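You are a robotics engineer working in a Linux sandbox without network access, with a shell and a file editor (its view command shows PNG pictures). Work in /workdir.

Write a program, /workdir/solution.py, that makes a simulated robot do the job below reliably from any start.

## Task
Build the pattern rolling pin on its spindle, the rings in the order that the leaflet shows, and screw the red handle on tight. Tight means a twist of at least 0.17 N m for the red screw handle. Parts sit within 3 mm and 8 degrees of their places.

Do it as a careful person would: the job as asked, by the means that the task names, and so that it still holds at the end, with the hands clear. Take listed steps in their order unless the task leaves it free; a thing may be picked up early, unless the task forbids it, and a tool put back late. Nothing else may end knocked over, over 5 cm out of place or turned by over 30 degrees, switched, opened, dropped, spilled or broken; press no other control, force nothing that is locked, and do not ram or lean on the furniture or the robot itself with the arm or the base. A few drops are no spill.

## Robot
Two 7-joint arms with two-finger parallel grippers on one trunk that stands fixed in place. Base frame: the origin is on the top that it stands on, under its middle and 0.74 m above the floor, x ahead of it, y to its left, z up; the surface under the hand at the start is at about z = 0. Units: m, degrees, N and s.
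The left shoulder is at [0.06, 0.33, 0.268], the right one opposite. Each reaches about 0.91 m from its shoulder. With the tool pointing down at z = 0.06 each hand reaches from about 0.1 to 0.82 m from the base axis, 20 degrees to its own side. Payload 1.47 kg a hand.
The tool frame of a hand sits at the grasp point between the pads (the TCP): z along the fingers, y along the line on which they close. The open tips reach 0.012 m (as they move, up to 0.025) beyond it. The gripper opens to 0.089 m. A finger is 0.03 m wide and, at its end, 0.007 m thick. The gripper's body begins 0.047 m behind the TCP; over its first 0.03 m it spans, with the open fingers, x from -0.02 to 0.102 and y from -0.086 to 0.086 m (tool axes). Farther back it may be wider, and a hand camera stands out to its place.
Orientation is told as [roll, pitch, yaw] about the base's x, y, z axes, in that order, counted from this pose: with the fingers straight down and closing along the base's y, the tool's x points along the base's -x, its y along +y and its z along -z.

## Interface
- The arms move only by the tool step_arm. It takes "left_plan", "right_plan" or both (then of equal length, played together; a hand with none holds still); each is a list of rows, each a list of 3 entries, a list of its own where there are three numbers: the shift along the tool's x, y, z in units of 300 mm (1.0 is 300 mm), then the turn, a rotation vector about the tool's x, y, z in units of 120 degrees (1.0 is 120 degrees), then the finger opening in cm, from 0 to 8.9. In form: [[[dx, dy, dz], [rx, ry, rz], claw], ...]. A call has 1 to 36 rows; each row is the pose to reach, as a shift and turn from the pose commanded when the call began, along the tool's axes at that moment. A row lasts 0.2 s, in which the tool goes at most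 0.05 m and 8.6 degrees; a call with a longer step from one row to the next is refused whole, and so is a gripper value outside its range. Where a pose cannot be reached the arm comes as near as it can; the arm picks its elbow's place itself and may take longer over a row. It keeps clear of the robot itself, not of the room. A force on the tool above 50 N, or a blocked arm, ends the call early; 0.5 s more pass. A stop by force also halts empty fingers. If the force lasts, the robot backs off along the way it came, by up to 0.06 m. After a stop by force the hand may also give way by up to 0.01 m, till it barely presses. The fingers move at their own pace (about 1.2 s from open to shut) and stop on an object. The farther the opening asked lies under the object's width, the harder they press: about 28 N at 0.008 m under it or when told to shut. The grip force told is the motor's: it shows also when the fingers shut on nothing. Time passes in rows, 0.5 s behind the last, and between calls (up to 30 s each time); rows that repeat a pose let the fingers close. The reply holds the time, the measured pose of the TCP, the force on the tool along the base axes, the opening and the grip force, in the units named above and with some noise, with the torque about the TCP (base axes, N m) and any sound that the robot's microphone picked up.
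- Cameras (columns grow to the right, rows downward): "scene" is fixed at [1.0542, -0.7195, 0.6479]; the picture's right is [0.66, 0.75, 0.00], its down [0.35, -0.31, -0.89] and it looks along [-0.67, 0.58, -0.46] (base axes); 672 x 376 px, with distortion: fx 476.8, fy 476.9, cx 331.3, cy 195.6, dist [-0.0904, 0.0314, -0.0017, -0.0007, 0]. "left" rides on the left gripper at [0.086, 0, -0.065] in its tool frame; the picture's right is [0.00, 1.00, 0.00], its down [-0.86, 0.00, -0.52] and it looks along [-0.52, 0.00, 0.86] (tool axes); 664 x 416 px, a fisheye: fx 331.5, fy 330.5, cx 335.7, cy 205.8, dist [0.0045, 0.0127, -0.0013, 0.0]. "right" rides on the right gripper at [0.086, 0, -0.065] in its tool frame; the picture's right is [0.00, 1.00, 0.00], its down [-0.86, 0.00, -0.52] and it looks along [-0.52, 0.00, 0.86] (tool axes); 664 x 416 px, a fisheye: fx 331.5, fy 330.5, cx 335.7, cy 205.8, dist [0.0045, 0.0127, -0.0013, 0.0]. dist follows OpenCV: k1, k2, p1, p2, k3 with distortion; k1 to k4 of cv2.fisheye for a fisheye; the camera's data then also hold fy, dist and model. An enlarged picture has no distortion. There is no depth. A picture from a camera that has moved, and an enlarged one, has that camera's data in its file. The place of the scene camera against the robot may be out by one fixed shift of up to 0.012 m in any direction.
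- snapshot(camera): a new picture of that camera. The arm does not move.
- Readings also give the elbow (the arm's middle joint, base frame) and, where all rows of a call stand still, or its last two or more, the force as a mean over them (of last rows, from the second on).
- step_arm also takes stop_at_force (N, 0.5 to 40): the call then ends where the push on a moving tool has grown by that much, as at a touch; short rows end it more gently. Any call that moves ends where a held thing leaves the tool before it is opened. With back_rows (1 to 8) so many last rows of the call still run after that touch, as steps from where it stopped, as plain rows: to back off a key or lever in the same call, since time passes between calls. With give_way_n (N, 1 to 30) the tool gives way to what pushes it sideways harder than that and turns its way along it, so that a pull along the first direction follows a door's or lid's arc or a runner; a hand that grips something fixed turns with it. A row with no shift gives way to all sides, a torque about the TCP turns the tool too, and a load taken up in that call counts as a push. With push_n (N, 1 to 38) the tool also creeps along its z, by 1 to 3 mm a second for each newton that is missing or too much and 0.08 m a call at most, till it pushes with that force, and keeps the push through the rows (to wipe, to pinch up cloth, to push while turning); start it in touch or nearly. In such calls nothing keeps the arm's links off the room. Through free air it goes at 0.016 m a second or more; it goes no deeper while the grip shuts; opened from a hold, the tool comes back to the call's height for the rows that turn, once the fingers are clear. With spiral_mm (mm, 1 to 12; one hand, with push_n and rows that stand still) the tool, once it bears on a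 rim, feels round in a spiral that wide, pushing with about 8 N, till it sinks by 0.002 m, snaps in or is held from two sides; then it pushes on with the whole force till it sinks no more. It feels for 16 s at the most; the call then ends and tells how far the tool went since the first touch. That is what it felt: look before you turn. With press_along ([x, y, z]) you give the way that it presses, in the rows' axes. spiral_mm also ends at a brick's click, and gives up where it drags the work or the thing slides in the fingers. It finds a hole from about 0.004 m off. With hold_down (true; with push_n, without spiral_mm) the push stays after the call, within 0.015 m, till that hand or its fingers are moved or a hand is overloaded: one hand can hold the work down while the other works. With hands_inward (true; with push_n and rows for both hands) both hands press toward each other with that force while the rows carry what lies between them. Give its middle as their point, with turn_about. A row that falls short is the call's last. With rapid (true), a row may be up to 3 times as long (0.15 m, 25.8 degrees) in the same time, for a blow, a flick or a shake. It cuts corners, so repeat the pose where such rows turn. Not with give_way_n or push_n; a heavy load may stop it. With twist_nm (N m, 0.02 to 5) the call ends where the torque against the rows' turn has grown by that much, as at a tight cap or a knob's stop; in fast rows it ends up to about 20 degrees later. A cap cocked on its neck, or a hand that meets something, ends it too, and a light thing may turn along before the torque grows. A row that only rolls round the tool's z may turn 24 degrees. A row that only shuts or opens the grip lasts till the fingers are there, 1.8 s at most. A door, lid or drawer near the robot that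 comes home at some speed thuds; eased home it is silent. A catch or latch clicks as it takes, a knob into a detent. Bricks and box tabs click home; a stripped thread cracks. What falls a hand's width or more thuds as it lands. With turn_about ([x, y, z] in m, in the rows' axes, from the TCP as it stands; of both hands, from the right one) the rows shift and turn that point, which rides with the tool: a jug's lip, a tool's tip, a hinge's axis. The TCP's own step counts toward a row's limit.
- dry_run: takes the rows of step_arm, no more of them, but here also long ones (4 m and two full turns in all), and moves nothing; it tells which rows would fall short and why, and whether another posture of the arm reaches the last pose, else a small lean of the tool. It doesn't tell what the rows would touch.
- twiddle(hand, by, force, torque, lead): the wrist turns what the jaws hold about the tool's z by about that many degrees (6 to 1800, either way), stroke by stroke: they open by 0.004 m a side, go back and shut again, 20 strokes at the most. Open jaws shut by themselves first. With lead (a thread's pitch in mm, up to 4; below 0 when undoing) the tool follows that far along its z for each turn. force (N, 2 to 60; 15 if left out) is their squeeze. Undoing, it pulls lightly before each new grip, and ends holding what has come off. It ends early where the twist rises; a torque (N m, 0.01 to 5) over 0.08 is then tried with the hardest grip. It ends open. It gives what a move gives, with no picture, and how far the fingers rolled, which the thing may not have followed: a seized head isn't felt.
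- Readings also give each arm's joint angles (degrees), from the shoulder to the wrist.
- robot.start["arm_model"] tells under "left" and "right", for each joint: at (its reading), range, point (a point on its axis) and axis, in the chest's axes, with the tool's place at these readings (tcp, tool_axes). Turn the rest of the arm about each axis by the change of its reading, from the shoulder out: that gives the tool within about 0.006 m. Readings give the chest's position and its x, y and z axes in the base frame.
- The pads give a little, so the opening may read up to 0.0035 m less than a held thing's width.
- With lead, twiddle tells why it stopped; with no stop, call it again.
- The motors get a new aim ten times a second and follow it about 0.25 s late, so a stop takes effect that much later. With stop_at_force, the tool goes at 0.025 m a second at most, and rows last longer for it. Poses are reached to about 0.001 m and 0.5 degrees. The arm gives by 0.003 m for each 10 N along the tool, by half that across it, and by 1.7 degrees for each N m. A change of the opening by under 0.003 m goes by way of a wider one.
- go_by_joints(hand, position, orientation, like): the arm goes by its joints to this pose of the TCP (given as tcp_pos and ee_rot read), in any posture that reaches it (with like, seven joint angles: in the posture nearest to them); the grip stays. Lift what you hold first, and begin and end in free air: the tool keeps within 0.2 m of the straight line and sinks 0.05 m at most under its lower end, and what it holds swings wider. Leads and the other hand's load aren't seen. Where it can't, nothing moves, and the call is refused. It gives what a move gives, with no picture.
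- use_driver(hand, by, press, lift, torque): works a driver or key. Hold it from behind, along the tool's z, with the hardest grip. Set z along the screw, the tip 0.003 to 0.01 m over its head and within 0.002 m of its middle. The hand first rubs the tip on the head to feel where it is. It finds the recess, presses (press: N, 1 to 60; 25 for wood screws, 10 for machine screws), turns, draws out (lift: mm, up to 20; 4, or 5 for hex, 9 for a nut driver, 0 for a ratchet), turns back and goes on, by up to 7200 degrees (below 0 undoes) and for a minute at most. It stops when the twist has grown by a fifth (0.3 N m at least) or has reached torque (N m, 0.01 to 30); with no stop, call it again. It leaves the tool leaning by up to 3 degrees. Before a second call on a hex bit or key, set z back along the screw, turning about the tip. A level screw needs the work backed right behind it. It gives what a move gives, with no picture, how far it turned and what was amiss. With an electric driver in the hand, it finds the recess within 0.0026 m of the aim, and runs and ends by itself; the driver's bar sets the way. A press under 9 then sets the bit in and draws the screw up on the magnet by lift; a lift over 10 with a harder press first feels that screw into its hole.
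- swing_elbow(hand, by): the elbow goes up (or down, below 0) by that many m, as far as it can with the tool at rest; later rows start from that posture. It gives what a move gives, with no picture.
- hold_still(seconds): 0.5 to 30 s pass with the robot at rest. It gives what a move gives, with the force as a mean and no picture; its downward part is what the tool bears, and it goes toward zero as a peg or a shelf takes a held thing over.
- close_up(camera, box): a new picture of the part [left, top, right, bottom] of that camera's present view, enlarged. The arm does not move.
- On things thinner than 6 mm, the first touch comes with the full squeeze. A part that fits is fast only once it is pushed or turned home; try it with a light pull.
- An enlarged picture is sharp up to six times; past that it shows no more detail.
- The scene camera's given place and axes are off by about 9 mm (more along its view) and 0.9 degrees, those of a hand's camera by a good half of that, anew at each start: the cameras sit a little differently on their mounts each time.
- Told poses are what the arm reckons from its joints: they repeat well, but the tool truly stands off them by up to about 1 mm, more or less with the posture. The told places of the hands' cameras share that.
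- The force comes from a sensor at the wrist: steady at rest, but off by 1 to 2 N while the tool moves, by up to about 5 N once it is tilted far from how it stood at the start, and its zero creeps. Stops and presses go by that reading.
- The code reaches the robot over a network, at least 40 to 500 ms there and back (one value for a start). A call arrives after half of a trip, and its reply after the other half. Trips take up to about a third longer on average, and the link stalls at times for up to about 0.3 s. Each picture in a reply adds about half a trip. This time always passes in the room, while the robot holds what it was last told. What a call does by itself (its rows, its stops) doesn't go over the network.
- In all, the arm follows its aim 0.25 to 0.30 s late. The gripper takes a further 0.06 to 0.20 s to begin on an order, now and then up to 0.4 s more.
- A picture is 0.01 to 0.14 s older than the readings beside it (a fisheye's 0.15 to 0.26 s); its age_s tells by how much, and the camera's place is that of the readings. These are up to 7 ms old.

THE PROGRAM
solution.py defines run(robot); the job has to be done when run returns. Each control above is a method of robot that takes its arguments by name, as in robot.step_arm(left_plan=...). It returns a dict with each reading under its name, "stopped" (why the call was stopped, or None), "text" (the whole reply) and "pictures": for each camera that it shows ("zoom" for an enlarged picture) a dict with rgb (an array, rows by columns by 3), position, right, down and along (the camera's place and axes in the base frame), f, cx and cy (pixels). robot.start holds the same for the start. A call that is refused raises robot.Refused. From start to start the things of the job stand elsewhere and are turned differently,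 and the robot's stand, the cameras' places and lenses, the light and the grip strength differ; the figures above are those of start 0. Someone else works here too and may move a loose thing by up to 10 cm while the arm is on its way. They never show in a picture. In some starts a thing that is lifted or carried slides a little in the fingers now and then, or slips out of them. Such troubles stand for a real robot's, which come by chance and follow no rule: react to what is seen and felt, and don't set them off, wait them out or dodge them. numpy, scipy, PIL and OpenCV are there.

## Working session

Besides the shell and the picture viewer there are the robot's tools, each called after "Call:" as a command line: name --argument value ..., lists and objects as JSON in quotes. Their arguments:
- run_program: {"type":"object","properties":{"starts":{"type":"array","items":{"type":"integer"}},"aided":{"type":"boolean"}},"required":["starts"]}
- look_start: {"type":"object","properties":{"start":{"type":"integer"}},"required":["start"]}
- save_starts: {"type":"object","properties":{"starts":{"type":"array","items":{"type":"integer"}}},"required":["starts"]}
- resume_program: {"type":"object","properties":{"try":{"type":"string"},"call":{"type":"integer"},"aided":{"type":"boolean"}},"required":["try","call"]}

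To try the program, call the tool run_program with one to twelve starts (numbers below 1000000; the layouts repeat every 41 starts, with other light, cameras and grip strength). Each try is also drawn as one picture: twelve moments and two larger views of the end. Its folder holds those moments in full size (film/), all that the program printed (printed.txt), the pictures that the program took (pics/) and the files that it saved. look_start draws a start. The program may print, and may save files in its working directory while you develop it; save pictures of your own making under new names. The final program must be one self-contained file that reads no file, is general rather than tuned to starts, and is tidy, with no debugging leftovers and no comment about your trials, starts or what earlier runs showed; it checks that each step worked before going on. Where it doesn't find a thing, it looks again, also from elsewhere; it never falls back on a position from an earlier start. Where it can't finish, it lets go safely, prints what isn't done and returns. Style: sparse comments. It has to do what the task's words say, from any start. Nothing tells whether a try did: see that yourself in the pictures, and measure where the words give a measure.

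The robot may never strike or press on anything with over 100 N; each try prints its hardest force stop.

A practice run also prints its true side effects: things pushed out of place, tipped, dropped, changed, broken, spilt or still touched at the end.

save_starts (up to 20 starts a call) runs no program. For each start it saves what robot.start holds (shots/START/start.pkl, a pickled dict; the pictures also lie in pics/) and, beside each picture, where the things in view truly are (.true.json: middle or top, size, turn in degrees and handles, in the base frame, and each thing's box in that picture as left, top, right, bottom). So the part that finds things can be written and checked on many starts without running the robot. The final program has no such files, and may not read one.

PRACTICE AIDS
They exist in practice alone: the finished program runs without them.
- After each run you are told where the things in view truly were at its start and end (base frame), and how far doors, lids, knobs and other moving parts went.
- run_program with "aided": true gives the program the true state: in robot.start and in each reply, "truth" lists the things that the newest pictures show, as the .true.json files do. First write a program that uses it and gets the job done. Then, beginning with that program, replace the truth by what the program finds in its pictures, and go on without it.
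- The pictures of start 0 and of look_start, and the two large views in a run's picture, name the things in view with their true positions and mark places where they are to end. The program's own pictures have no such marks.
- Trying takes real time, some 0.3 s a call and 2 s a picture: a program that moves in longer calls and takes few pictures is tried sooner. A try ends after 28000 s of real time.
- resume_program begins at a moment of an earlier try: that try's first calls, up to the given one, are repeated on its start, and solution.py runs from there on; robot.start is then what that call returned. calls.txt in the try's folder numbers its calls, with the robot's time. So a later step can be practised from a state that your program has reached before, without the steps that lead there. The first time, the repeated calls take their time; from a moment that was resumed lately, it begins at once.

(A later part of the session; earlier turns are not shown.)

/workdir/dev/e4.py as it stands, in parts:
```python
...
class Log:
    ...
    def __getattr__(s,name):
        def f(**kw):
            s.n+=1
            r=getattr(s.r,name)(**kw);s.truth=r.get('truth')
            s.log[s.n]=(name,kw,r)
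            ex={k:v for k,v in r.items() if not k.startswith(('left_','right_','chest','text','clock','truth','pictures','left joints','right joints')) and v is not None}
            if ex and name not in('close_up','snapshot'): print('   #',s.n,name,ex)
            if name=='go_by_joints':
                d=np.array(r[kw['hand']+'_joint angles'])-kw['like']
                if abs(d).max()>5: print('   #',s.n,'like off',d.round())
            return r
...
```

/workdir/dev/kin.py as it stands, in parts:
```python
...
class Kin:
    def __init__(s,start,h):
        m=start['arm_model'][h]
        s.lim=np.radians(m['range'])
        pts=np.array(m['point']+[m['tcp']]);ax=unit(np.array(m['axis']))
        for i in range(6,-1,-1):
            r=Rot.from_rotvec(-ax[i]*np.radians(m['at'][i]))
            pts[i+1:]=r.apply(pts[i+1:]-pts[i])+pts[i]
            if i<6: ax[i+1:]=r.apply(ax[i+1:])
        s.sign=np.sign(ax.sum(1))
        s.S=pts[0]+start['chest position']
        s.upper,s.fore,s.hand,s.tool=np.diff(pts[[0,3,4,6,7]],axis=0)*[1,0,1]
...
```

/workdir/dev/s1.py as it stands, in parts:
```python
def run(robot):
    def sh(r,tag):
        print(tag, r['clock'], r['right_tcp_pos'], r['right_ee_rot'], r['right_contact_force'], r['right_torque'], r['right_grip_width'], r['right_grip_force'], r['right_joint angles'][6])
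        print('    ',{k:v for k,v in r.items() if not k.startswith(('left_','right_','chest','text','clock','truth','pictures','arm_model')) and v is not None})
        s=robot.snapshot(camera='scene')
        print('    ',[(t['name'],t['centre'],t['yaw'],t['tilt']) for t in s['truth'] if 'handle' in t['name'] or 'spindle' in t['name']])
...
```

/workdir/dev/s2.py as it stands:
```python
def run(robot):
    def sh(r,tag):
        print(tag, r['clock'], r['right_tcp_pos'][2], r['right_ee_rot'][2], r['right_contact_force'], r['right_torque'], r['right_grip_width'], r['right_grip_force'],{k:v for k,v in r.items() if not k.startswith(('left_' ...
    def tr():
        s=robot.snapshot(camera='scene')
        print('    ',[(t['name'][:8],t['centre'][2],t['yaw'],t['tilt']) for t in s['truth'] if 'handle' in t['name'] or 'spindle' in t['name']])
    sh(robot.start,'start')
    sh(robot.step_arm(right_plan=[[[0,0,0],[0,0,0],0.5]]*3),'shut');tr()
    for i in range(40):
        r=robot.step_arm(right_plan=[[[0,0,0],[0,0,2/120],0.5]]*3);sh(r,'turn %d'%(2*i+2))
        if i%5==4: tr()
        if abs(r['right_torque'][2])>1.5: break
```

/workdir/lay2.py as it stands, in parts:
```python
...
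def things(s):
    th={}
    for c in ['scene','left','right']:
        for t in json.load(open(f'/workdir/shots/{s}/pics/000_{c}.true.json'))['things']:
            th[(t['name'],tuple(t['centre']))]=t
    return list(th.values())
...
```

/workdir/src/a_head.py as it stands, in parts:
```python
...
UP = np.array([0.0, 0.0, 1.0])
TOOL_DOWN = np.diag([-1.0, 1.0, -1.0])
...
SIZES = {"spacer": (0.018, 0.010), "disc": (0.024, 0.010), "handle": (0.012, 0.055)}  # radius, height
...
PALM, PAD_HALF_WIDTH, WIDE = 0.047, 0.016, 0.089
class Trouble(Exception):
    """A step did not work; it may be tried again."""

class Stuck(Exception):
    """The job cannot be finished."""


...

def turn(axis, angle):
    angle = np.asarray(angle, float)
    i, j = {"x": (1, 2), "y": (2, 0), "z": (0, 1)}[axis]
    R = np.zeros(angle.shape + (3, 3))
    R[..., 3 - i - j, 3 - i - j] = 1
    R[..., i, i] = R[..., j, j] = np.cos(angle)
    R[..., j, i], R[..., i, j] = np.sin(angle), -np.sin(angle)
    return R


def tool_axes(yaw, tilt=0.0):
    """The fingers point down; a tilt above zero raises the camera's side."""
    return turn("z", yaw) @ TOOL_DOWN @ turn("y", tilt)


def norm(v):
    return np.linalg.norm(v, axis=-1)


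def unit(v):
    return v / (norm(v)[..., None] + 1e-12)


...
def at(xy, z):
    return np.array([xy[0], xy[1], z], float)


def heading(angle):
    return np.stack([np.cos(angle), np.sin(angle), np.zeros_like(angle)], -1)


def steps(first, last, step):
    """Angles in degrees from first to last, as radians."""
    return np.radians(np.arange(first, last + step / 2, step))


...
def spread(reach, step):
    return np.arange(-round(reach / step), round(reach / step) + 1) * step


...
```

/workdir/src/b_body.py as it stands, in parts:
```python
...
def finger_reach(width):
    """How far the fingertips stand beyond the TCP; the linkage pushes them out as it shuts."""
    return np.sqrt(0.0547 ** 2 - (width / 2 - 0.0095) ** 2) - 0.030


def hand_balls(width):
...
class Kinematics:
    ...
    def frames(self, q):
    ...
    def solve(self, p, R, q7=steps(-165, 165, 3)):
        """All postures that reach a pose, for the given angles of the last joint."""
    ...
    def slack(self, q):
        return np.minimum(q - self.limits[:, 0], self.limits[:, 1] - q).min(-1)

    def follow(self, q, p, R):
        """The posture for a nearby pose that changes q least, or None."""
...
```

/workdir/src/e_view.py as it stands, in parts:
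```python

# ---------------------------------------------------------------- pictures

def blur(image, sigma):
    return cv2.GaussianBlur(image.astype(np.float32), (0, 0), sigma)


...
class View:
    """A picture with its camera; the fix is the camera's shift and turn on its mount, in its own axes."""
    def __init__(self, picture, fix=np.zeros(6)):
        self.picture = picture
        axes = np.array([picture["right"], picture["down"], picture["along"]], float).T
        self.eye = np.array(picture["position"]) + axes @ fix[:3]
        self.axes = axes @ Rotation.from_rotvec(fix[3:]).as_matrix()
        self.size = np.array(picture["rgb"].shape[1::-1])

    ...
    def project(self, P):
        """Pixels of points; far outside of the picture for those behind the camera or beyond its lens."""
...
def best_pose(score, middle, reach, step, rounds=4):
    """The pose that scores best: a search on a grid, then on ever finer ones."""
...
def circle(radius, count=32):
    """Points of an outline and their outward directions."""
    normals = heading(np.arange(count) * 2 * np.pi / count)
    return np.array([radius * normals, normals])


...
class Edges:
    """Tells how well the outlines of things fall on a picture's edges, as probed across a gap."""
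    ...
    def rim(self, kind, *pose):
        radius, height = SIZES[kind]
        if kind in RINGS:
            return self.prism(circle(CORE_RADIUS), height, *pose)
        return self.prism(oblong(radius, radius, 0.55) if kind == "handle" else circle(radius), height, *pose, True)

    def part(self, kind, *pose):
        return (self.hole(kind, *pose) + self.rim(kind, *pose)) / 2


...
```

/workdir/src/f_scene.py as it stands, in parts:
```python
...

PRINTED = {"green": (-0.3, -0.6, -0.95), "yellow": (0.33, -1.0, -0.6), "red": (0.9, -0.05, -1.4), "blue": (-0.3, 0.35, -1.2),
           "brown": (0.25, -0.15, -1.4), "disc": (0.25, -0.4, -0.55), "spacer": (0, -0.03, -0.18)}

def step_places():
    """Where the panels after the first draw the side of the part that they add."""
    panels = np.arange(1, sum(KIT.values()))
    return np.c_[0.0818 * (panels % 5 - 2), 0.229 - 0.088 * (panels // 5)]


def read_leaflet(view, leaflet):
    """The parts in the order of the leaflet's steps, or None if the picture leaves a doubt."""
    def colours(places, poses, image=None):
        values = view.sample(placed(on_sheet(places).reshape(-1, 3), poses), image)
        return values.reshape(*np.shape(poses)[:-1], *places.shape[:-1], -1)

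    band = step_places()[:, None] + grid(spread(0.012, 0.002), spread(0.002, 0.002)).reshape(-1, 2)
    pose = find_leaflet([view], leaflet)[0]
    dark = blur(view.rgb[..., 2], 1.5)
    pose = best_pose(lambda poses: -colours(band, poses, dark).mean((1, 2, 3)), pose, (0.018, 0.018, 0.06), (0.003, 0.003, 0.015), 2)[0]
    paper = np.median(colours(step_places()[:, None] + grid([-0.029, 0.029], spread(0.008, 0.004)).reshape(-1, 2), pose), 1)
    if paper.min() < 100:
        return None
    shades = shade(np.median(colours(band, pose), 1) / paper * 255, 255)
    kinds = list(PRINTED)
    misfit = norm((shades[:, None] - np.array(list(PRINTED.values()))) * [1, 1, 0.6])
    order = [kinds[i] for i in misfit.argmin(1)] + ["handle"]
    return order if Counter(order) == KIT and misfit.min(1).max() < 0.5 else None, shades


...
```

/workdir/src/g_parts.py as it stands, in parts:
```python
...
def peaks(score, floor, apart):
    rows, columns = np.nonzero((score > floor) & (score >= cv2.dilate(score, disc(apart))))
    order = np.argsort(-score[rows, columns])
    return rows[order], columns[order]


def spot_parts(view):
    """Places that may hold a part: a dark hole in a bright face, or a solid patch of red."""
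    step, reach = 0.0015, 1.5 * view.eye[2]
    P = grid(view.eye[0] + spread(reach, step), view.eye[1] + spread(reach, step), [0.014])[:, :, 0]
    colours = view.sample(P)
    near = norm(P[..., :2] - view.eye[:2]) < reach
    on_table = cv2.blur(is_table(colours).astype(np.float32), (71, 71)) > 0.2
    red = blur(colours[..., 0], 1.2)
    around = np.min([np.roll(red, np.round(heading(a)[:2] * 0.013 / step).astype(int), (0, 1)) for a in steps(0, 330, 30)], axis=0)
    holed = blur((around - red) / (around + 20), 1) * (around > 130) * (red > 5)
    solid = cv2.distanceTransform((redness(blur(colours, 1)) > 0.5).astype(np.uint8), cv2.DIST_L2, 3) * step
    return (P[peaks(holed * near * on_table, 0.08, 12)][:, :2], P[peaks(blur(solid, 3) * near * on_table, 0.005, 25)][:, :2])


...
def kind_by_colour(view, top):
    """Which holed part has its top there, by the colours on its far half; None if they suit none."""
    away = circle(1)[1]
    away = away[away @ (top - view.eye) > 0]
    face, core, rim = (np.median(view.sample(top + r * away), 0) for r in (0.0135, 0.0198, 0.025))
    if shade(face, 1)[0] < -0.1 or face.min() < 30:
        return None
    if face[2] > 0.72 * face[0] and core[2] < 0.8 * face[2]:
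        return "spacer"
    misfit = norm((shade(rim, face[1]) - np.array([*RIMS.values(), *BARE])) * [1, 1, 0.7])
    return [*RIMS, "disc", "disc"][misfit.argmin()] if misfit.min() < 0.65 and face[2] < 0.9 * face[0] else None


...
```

```bash
cd /workdir && rm src/d_grasp.py && python3 - <<'EOF'
s=open('src/f_scene.py').read()
i=s.index('PRINTED = ');j=s.index('def step_places')
s=s[:i]+'''PRINTED = {"green": (-0.17, -0.45, -1.12), "yellow": (0.3, -0.75, -0.88), "red": (0.68, -0.13, -1.48), "blue": (-0.14, 0.2, -1.33),
           "brown": (0.26, -0.17, -1.45), "disc": (0.22, -0.32, -0.68), "spacer": (0.02, -0.05, -0.32)}


'''+s[j:]
s=s.replace("misfit.min(1).max() < 0.5 else None, shades","misfit.min(1).max() < 0.4 else None")
open('src/f_scene.py','w').write(s)
s=open('src/g_parts.py').read()
s=s.replace("return (P[peaks(holed * near * on_table, 0.08, 12)][:, :2], P[peaks(blur(solid, 3) * near * on_table, 0.005, 25)][:, :2])","return P[peaks(holed * near * on_table, 0.08, 12)], P[peaks(blur(solid, 3) * near * on_table, 0.005, 25)]")
s=s.replace("step, reach = 0.0015, 1.5 * view.eye[2]","step, reach = 0.0015, 0.1 + view.eye[2]")
s=s.replace('''by the colours on its far half; None if they suit none."""
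    away = circle(1)[1]
    away = away[away @ (top - view.eye) > 0]
''','''by the colours beside its hole; None if they suit none."""
    away = circle(1)[1]
    away = away[away @ unit((top - view.eye) * [1, 1, 0]) > -0.2]
''')
s+='''

def measure_held(view, kind, middle, axes, across):
    """The pose of a part that may have slid between the pads, or turned about the line across them; None if unseen."""
    ahead = unit(np.cross(across, axes[:, 2]))

    def poses(changes):
        spun = Rotation.from_rotvec(changes[:, 3:4] * across) * Rotation.from_rotvec(changes[:, 4:5] * axes[:, 2])
        return middle + changes[:, :3] @ np.array([ahead, across, axes[:, 2]]), spun.as_matrix() @ axes

    def fit(freedom):
        near = np.array([0.001, 0.001, 0.001, 0.04, 0.04]) * (np.array(freedom) > 0)
        change = best_pose(lambda c: rough.part(kind, *poses(c)), np.zeros(5), freedom, (0.0015, 0.0015, 0.0015, 0.1, 0.1), 3)[0]
        for _ in range(3):
            change, score = best_pose(lambda c: fine.part(kind, *poses(c)), change, near / 2, np.maximum(near, 1e-9) / 2, 2)
        return change, score

    rough, fine = Edges(view, middle, 0.001), Edges(view, middle, 0.0003)
    spin = 0 if kind == "handle" else 0.2
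    plain, free = fit((0.009, 0.0015, 0, 0, spin)), fit((0.012, 0.0015, 0.012, 0.5, spin))
    change, score = free if free[1] > plain[1] + 0.05 else plain
    return tuple(v[0] for v in poses(change[None])) if score > 0.3 else None


def measure_on_spindle(view, kind, spindle, low, high):
    """The middle of a part whose lower face is on the spindle between two heights, or None."""
    half, axes = SIZES[kind][1] / 2, turn("z", spindle.yaw)
    middle = at(spindle.xy, (low + high) / 2 + half)
    rough, fine = Edges(view, middle, 0.001), Edges(view, middle, 0.0004)
    middle = best_pose(lambda P: rough.rim(kind, P, axes), middle, (0.002, 0.002, (high - low) / 2), (0.001, 0.001, 0.0015), 2)[0]
    middle, score = best_pose(lambda P: fine.rim(kind, P, axes), middle, (0.001, 0.001, 0.002), (0.00025, 0.00025, 0.0005), 2)
    return middle if score > 0.3 else None


class Survey:
    """Sightings of still things from many poses tell both where they are and how the hand cameras sit."""

    def __init__(self):
        self.fixes = np.zeros((2, 6))
        self.things, self.sightings = [], []

    def settled(self, camera):
        return len({tuple(s[2]) for s in self.sightings if s[0] == camera}) >= 3

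    def add(self, camera, view, thing, point, doubt=1.0):
        if thing not in self.things:
            self.things.append(thing)
        told, ray = View(view.picture), point - view.eye
        doubt *= 0.0002 + 0.0025 * (ray @ ray) / abs(ray[2])
        self.sightings.append((camera, self.things.index(thing), told.eye, told.axes, ray @ view.axes, point[2], doubt))

    def adjust(self):
        if not self.sightings:
            return
        camera, thing, eyes, axes, rays, heights, doubts = map(np.array, zip(*self.sightings))
        shares = (thing == np.arange(len(self.things))[:, None]) / doubts ** 2
        shares /= shares.sum(1, keepdims=True)

        def places(fixes):
            fix = fixes.reshape(2, 6)[camera]
            eye = eyes + np.einsum("nij,nj->ni", axes, fix[:, :3])
            ray = np.einsum("nij,nj->ni", axes, Rotation.from_rotvec(fix[:, 3:]).apply(rays))
            return (eye + ray * ((heights - eye[:, 2]) / ray[:, 2])[:, None])[:, :2]

        def misfits(fixes):
            xy = places(fixes)
            return np.r_[((xy - (shares @ xy)[thing]) / doubts[:, None]).ravel(), fixes / usual]

        usual = np.tile(np.repeat([0.005, 0.008], 3), 2)
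        fixes = optimize.least_squares(misfits, self.fixes.ravel(), x_scale=usual, loss="soft_l1", f_scale=1.5).x
        self.fixes = fixes.reshape(2, 6)
        for item, xy in zip(self.things, shares @ places(fixes)):
            item.xy = xy
'''
open('src/g_parts.py','w').write(s)
EOF
cat > src/c_arm.py <<'EOF'


# ---------------------------------------------------------------- moving an arm

class Arm:
    def __init__(self, robot, name, room):
        self.robot, self.name, self.room = robot, name, room
        self.kin = Kinematics(robot.start["arm_model"][name], robot.start["chest position"])
        self.other = self.hold = None
        self.opening, self.parked, self.shunned = WIDE, False, []
        self.read(robot.start)
        self.aim_p, self.aim_R = self.p, self.R

    def read(self, reply):
        def value(key):
            return np.array(reply[f"{self.name}_{key}"], float)

        self.p, self.q, self.width = value("tcp_pos"), np.radians(value("joint angles")), float(value("grip_width"))
        self.R = Rotation.from_euler("xyz", value("ee_rot"), degrees=True).as_matrix() @ TOOL_DOWN
        self.torque = value("torque")

    def call(self, control, **arguments):
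        try:
            reply = getattr(self.robot, control)(**arguments)
        except self.robot.Refused as refusal:
            raise Refusal(f"the {self.name} arm refuses: {refusal}") from None
        self.read(reply)
        self.aim_p, self.aim_R, self.parked = self.p, self.R, False
        if self.hold and "left the tool" in (reply["stopped"] or ""):
            self.hold = None
            raise Trouble("it slipped out of the fingers")
        return reply

    def body(self, width=None):
        balls = hand_balls(self.width if width is None else width)
        return np.r_[balls, self.hold.balls()] if self.hold else balls

    def clearance(self, Q, width=None, skip=()):
        """The least free room of each posture; below zero it is too tight."""
        P, radii, link = self.kin.balls(np.atleast_2d(Q), self.body(width))
        moving = link > 0
        gap = self.room.gap(P[:, moving], (radii + 0.008 * (link < 6))[moving], skip).min(1)
        gap = np.minimum(gap, (P[..., 2] - radii + np.where(radii > 0.0125, -0.005, 0.03))[:, moving].min(1))

        def between(A, ra, B, rb):
            square = (A * A).sum(-1)[..., None] + (B * B).sum(-1)[..., None, :] - 2 * A @ np.swapaxes(B, -1, -2)
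            return (np.sqrt(np.maximum(square, 0)) - ra[:, None] - rb).min((1, 2))

        near, far = link < 2, link > 3
        gap = np.minimum(gap, between(P[:, far], radii[far], P[:, near], radii[near]) - 0.006)
        near, far = (link == 2) | (link == 3), link == 6
        gap = np.minimum(gap, between(P[:, far], radii[far], P[:, near], radii[near]))
        theirs, their_radii, their_link = self.other.kin.balls(self.other.q, self.other.body())
        there = their_link == 0 if self.other in skip else their_link >= 0
        return np.minimum(gap, between(P[:, moving], radii[moving], theirs[there], their_radii[there]) - 0.015)

    def failed_near(self, Q):
        return sum((norm(Q - q) < 0.3 for q in self.shunned), np.zeros(Q.shape[:-1]))

    def awkwardness(self, Q):
        """Prefers a high elbow, joints away from their ends, a wrist bent the usual way and little travel."""
        elbow = self.kin.frames(Q)[0][3]
        return (8 * (0.57 - elbow[..., 2]) + 3 * np.maximum(0.4 - self.kin.slack(Q), 0)
                + 3 * np.clip(0.35 - Q[..., 5], 0, 0.6) + 0.15 * norm(Q - self.q)
                + 0.15 * np.abs(Q[..., 2]) + 0.25 * np.abs(Q[..., 4]) + 3 * self.failed_near(Q))

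    def posture(self, poses, width=None, skip=(), touch=()):
        """The best (cost, posture) at the first pose from which the others are reached in straight lines, or None."""
        Q = self.kin.solve(*poses[0])
        if not len(Q):
            return None
        cost = self.awkwardness(Q)
        order = cost.argsort()[:60]
        gap = self.clearance(Q[order], width, skip)
        Q, cost, gap = Q[order][gap > 0], cost[order][gap > 0], gap[gap > 0]
        found = []
        for i in (cost + 30 * np.maximum(0.03 - gap, 0)).argsort()[:6]:
            track = [Q[i]]
            for pose in poses[1:]:
                track.append(None if track[-1] is None else self.kin.follow(track[-1], *pose))
            if track[-1] is not None:
                least = min(gap[i], self.clearance(np.array(track), width, (*skip, *touch)).min())
                if least > 0:
                    found.append((self.awkwardness(np.array(track)).max() + 30 * max(0.03 - least, 0), Q[i]))
        return min(found, key=first, default=None)

    def choose(self, options, enough=8, **limits):
        """The best (cost, posture, label) among options (penalty, poses, label), or None."""
        found = []
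        for penalty, poses, label in sorted(options, key=first):
            posture = self.posture(poses, **limits)
            if posture:
                found.append((penalty + posture[0], posture[1], label))
            if len(found) >= enough:
                break
        return min(found, key=first, default=None)

    def route(self, goal):
        """Postures that lead to the goal along straight lines in joint space."""
        def lifted(q):
            p, R = self.kin.pose(q)
            found = [q]
            while found[-1] is not None and p[2] < 0.36:
                p = p + 0.05 * UP
                found.append(self.kin.follow(found[-1], p, R))
            return [q for q in found if q is not None]

        def free(a, b):
            key = a.tobytes(), b.tobytes(), margin
            if key not in known:
                Q = np.linspace(a, b, int(norm(b - a) / 0.03) + 2)
                from_start, from_goal = norm(Q - self.q), norm(Q - goal)
                wanted = np.minimum(np.minimum(ends[0] + 0.04 * from_start, ends[1] + 0.04 * from_goal), margin)
                known[key] = (not self.failed_near(Q[np.minimum(from_start, from_goal) > 0.35]).any()
                              and all((self.clearance(Q[::n]) > wanted[::n]).all() for n in (6, 1)))
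            return known[key]

        ends = np.minimum(self.clearance([self.q, goal]), 0.01) - 0.003
        known, rng = {}, np.random.default_rng(len(self.shunned))
        ups, downs = lifted(self.q), lifted(goal)
        for margin, scatter, count in ((0.02, 0, 0), (0.02, 0.35, 60), (0.008, 0.35, 60), (0.008, 0.8, 300)):
            ways = [[self.q, a, b, goal] for a in ups for b in downs]
            for _ in range(count):
                a, b = ups[rng.integers(len(ups))], downs[rng.integers(len(downs))]
                via = a + (b - a) * rng.uniform(0.1, 0.9, 7) + rng.normal(0, scatter, 7) * [1, 1, 1, 1, 0.5, 0.7, 1]
                if self.kin.slack(via) > 0.15:
                    ways.append([self.q, a, via, b, goal])
            for way in sorted(ways, key=lambda w: norm(np.diff(w, axis=0)).sum() + 0.1 * len({id(q) for q in w})):
                legs = [(a, b) for a, b in zip(way, way[1:]) if a is not b]
                if all(free(a, b) for a, b in legs):
                    return [b for _, b in legs]
        self.shunned.append(goal)
        raise Trouble(f"there is no free way for the {self.name} arm")

    def travel(self, goal):
        """Goes to a posture in short legs; where a leg is refused, it seeks another way."""
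        for _ in range(3):
            corners = [self.q, *self.route(goal)]
            try:
                for a, b in zip(corners, corners[1:]):
                    count = int(np.abs((b - a) * [1, 1, 1, 1, 1, 0.7, 0.25]).max() / 0.7) + 1
                    for q in np.linspace(a, b, count + 1)[1:]:
                        self.go(q)
                return self.move(*self.kin.pose(goal))
            except Refusal:
                self.shunned.append(q)
        raise Trouble(f"the {self.name} arm cannot get there")

    def go(self, q):
        p, R = self.kin.pose(q)
        angles = Rotation.from_matrix(R @ TOOL_DOWN).as_euler("xyz", degrees=True)
        reply = self.call("go_by_joints", hand=self.name, position=p.tolist(), orientation=angles.tolist(),
                          like=np.degrees(q).tolist())
        if reply["stopped"]:
            self.shunned.append(q)
            raise Trouble(reply["stopped"])
        self.aim_p, self.aim_R = p, R

    def move(self, p=None, R=None, opening=None, pace=0.03, rest=0, **stops):
        """A straight move of the tool; tells whether it got there without one of the stops asked for."""
        p0, R0 = self.aim_p, self.aim_R
        p, R = p0 if p is None else p, R0 if R is None else R
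        self.opening = self.opening if opening is None else float(np.clip(opening, 0, WIDE))
        shift, spin = (p - p0) @ R0, Rotation.from_matrix(R0.T @ R).as_rotvec(degrees=True)
        count = int(min(max(norm(shift) / pace, norm(spin) / (pace * 260)) + 1, 36 - rest))
        shares = np.minimum(np.arange(1, count + rest + 1) / count, 1)
        rows = [[(shift * s / 0.3).tolist(), (spin * s / 120).tolist(), round(self.opening * 100, 3)] for s in shares]
        stopped = self.call("step_arm", **{f"{self.name}_plan": rows}, **stops)["stopped"]
        if stopped and "row's line" in stopped and norm(spin) < 0.1:
            self.aim_p, self.aim_R = p0 + unit(p - p0) * (unit(p - p0) @ (self.p - p0)), R0
        elif not stopped and norm(self.p - p) < 0.004:
            self.aim_p, self.aim_R = p, R
        elif not (stopped and stops):
            self.shunned.append(self.q)
            raise Trouble(stopped or f"the {self.name} arm falls short")
        return not stopped
EOF
python3 - <<'EOF'
s=open('/workdir/src/a_head.py').read()
s=s.replace('''class Stuck(''','''class Refusal(Trouble):
    """The robot would not carry out a call."""


class Stuck(''')
s=s.replace('''def turn(axis''','''def first(items):
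    return items[0]


def turn(axis''')
open('/workdir/src/a_head.py','w').write(s)
EOF
cat > src/h_hand.py <<'EOF'


# ---------------------------------------------------------------- a hand with its camera

class Hold:
    """How a part sits in a hand: its middle and axes in the tool's frame."""

    def __init__(self, kind, part_pose, tool_pose):
        (middle, axes), (p, R) = part_pose, tool_pose
        self.kind, self.middle, self.axes = kind, (middle - p) @ R, R.T @ axes

    def part_pose(self, p, R):
        return p + R @ self.middle, R @ self.axes

    def tool_pose(self, middle, axes):
        R = axes @ self.axes.T
        return middle - R @ self.middle, R

    def balls(self):
        radius, height = SIZES[self.kind]
        points = spread(0.02, 0.01)[:, None] * UP if self.kind == "handle" else circle(radius - 0.01, 8)[0]
        return np.c_[self.middle + points @ self.axes.T, np.full(len(points), 0.012)]


def grip_pose(part, yaw, tilt, shift):
    """The tool's pose with the pads round a part and their lowest corner just clear of the table."""
    R, tip = tool_axes(yaw, tilt), finger_reach(2 * part.radius)
    xy = at(part.xy, 0) + shift * heading(yaw)
    if part.kind == "handle" and not part.lying:
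        return at(xy, part.floor + 0.038) - R @ [0, 0, tip - 0.016], R
    low_side = -1 if tilt >= 0 else 1
    inset = min(PAD_HALF_WIDTH, 0.22 * min(part.height, 2 * part.radius) / max(np.tan(abs(tilt)), 1e-6))
    return at(xy - low_side * inset * heading(yaw), part.floor + 0.0015) - R @ [low_side * PAD_HALF_WIDTH, 0, tip], R


def descent(p, R):
    return [(p + height * UP, R) for height in (HOVER, HOVER / 2, 0)]


class Hand(Arm):
    def __init__(self, robot, name, room, survey):
        super().__init__(robot, name, room)
        self.survey, self.camera, self.lens = survey, ("left", "right").index(name), robot.start["pictures"][name]
        view = View(self.lens)
        self.mount_p, self.mount_R = (view.eye - self.p) @ self.R, self.R.T @ view.axes

    def view(self, picture):
        return View(picture, self.survey.fixes[self.camera])

    def view_from(self, p, R):
        right, down, along = (R @ self.mount_R).T
        return self.view({**self.lens, "position": p + R @ self.mount_p, "right": right, "down": down, "along": along})

    def snapshot(self):
        return self.view(self.robot.snapshot(camera=self.name)["pictures"][self.name])

    def close_up(self, points):
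        return self.view(enlarge(self.robot, self.name, self.view_from(self.p, self.R), points))

    def covers(self, R, tcps, points):
        """For each place of the tool, which points its camera shows clear of the fingers."""
        view = self.view_from(np.zeros(3), R)
        share = view.project(points - tcps[:, None]) / view.size
        return ((share > 0.04) & (share < [0.96, 0.6])).all(-1)

    def room_for(self, part, grip, width):
        p, R = grip_pose(part, *grip)
        balls = hand_balls(width)
        P = p + balls[:, :3] @ R.T + np.linspace(0, HOVER, 5)[:, None, None] * UP
        return self.room.gap(P, balls[:, 3], (part,)).min()

    def plan_grip(self, part, grips, play=0.009):
        """The best (cost, posture above the part, (grip, opening)) among grips (yaw, tilt, shift), or None."""
        width, options = 2 * (part.radius + play), []
        for grip in grips:
            gap = self.room_for(part, grip, width)
            if gap > 0:
                penalty = abs(grip[1]) + 60 * abs(grip[2]) + 60 * max(0.012 - gap, 0)
                options.append((penalty, descent(*grip_pose(part, *grip)), (grip, width)))
        return self.choose(options, 36, width=width, skip=(part, self.other))

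    def park(self, work):
        """Tucks the arm away from the places where the other one works."""
        work = np.array([at(xy, z) for xy in work for z in (0.1, 0.3, 0.5)])
        work = np.r_[work, (work + self.other.kin.shoulder) / 2 + 0.2 * UP]
        Q = np.concatenate([self.kin.solve(at(self.kin.shoulder, z) + r * heading(a), tool_axes(a + yaw), steps(-150, 150, 15))
                            for z in (0.45, 0.58) for r in (0.22, 0.32) for a in steps(-105, 105, 15) for yaw in steps(0, 270, 90)])
        Q = Q[self.awkwardness(Q).argsort()[:400]]
        P, _, link = self.kin.balls(Q, self.body())
        away = norm(P[:, link > 2][:, ::4, None] - work).min((1, 2))
        cost = (0.3 * self.awkwardness(Q) + 0.2 * norm(Q - self.q) - 12 * np.minimum(away, 0.3)
                + 60 * np.maximum(0.025 - self.clearance(Q), 0))
        self.travel(Q[cost.argmin()])
        self.parked = True
EOF
cat >> src/e_view.py <<'EOF'


def enlarge(robot, camera, view, points):
    """An enlarged picture of the part of a camera's view that holds the points."""
    pixels = np.clip(view.project(points), 0, view.size)
    half = np.maximum(np.ptp(pixels, axis=0) / 2, 30)
    middle = np.clip((pixels.min(0) + pixels.max(0)) / 2, half, view.size - half)
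    return robot.close_up(camera=camera, box=np.r_[middle - half, middle + half].tolist())["pictures"]["zoom"]
EOF
sed -i 's/^PALM, PAD_HALF_WIDTH, WIDE = .*/PALM, PAD_HALF_WIDTH, WIDE, HOVER = 0.047, 0.016, 0.089, 0.06/' src/a_head.py
```

```text
(no output)
```

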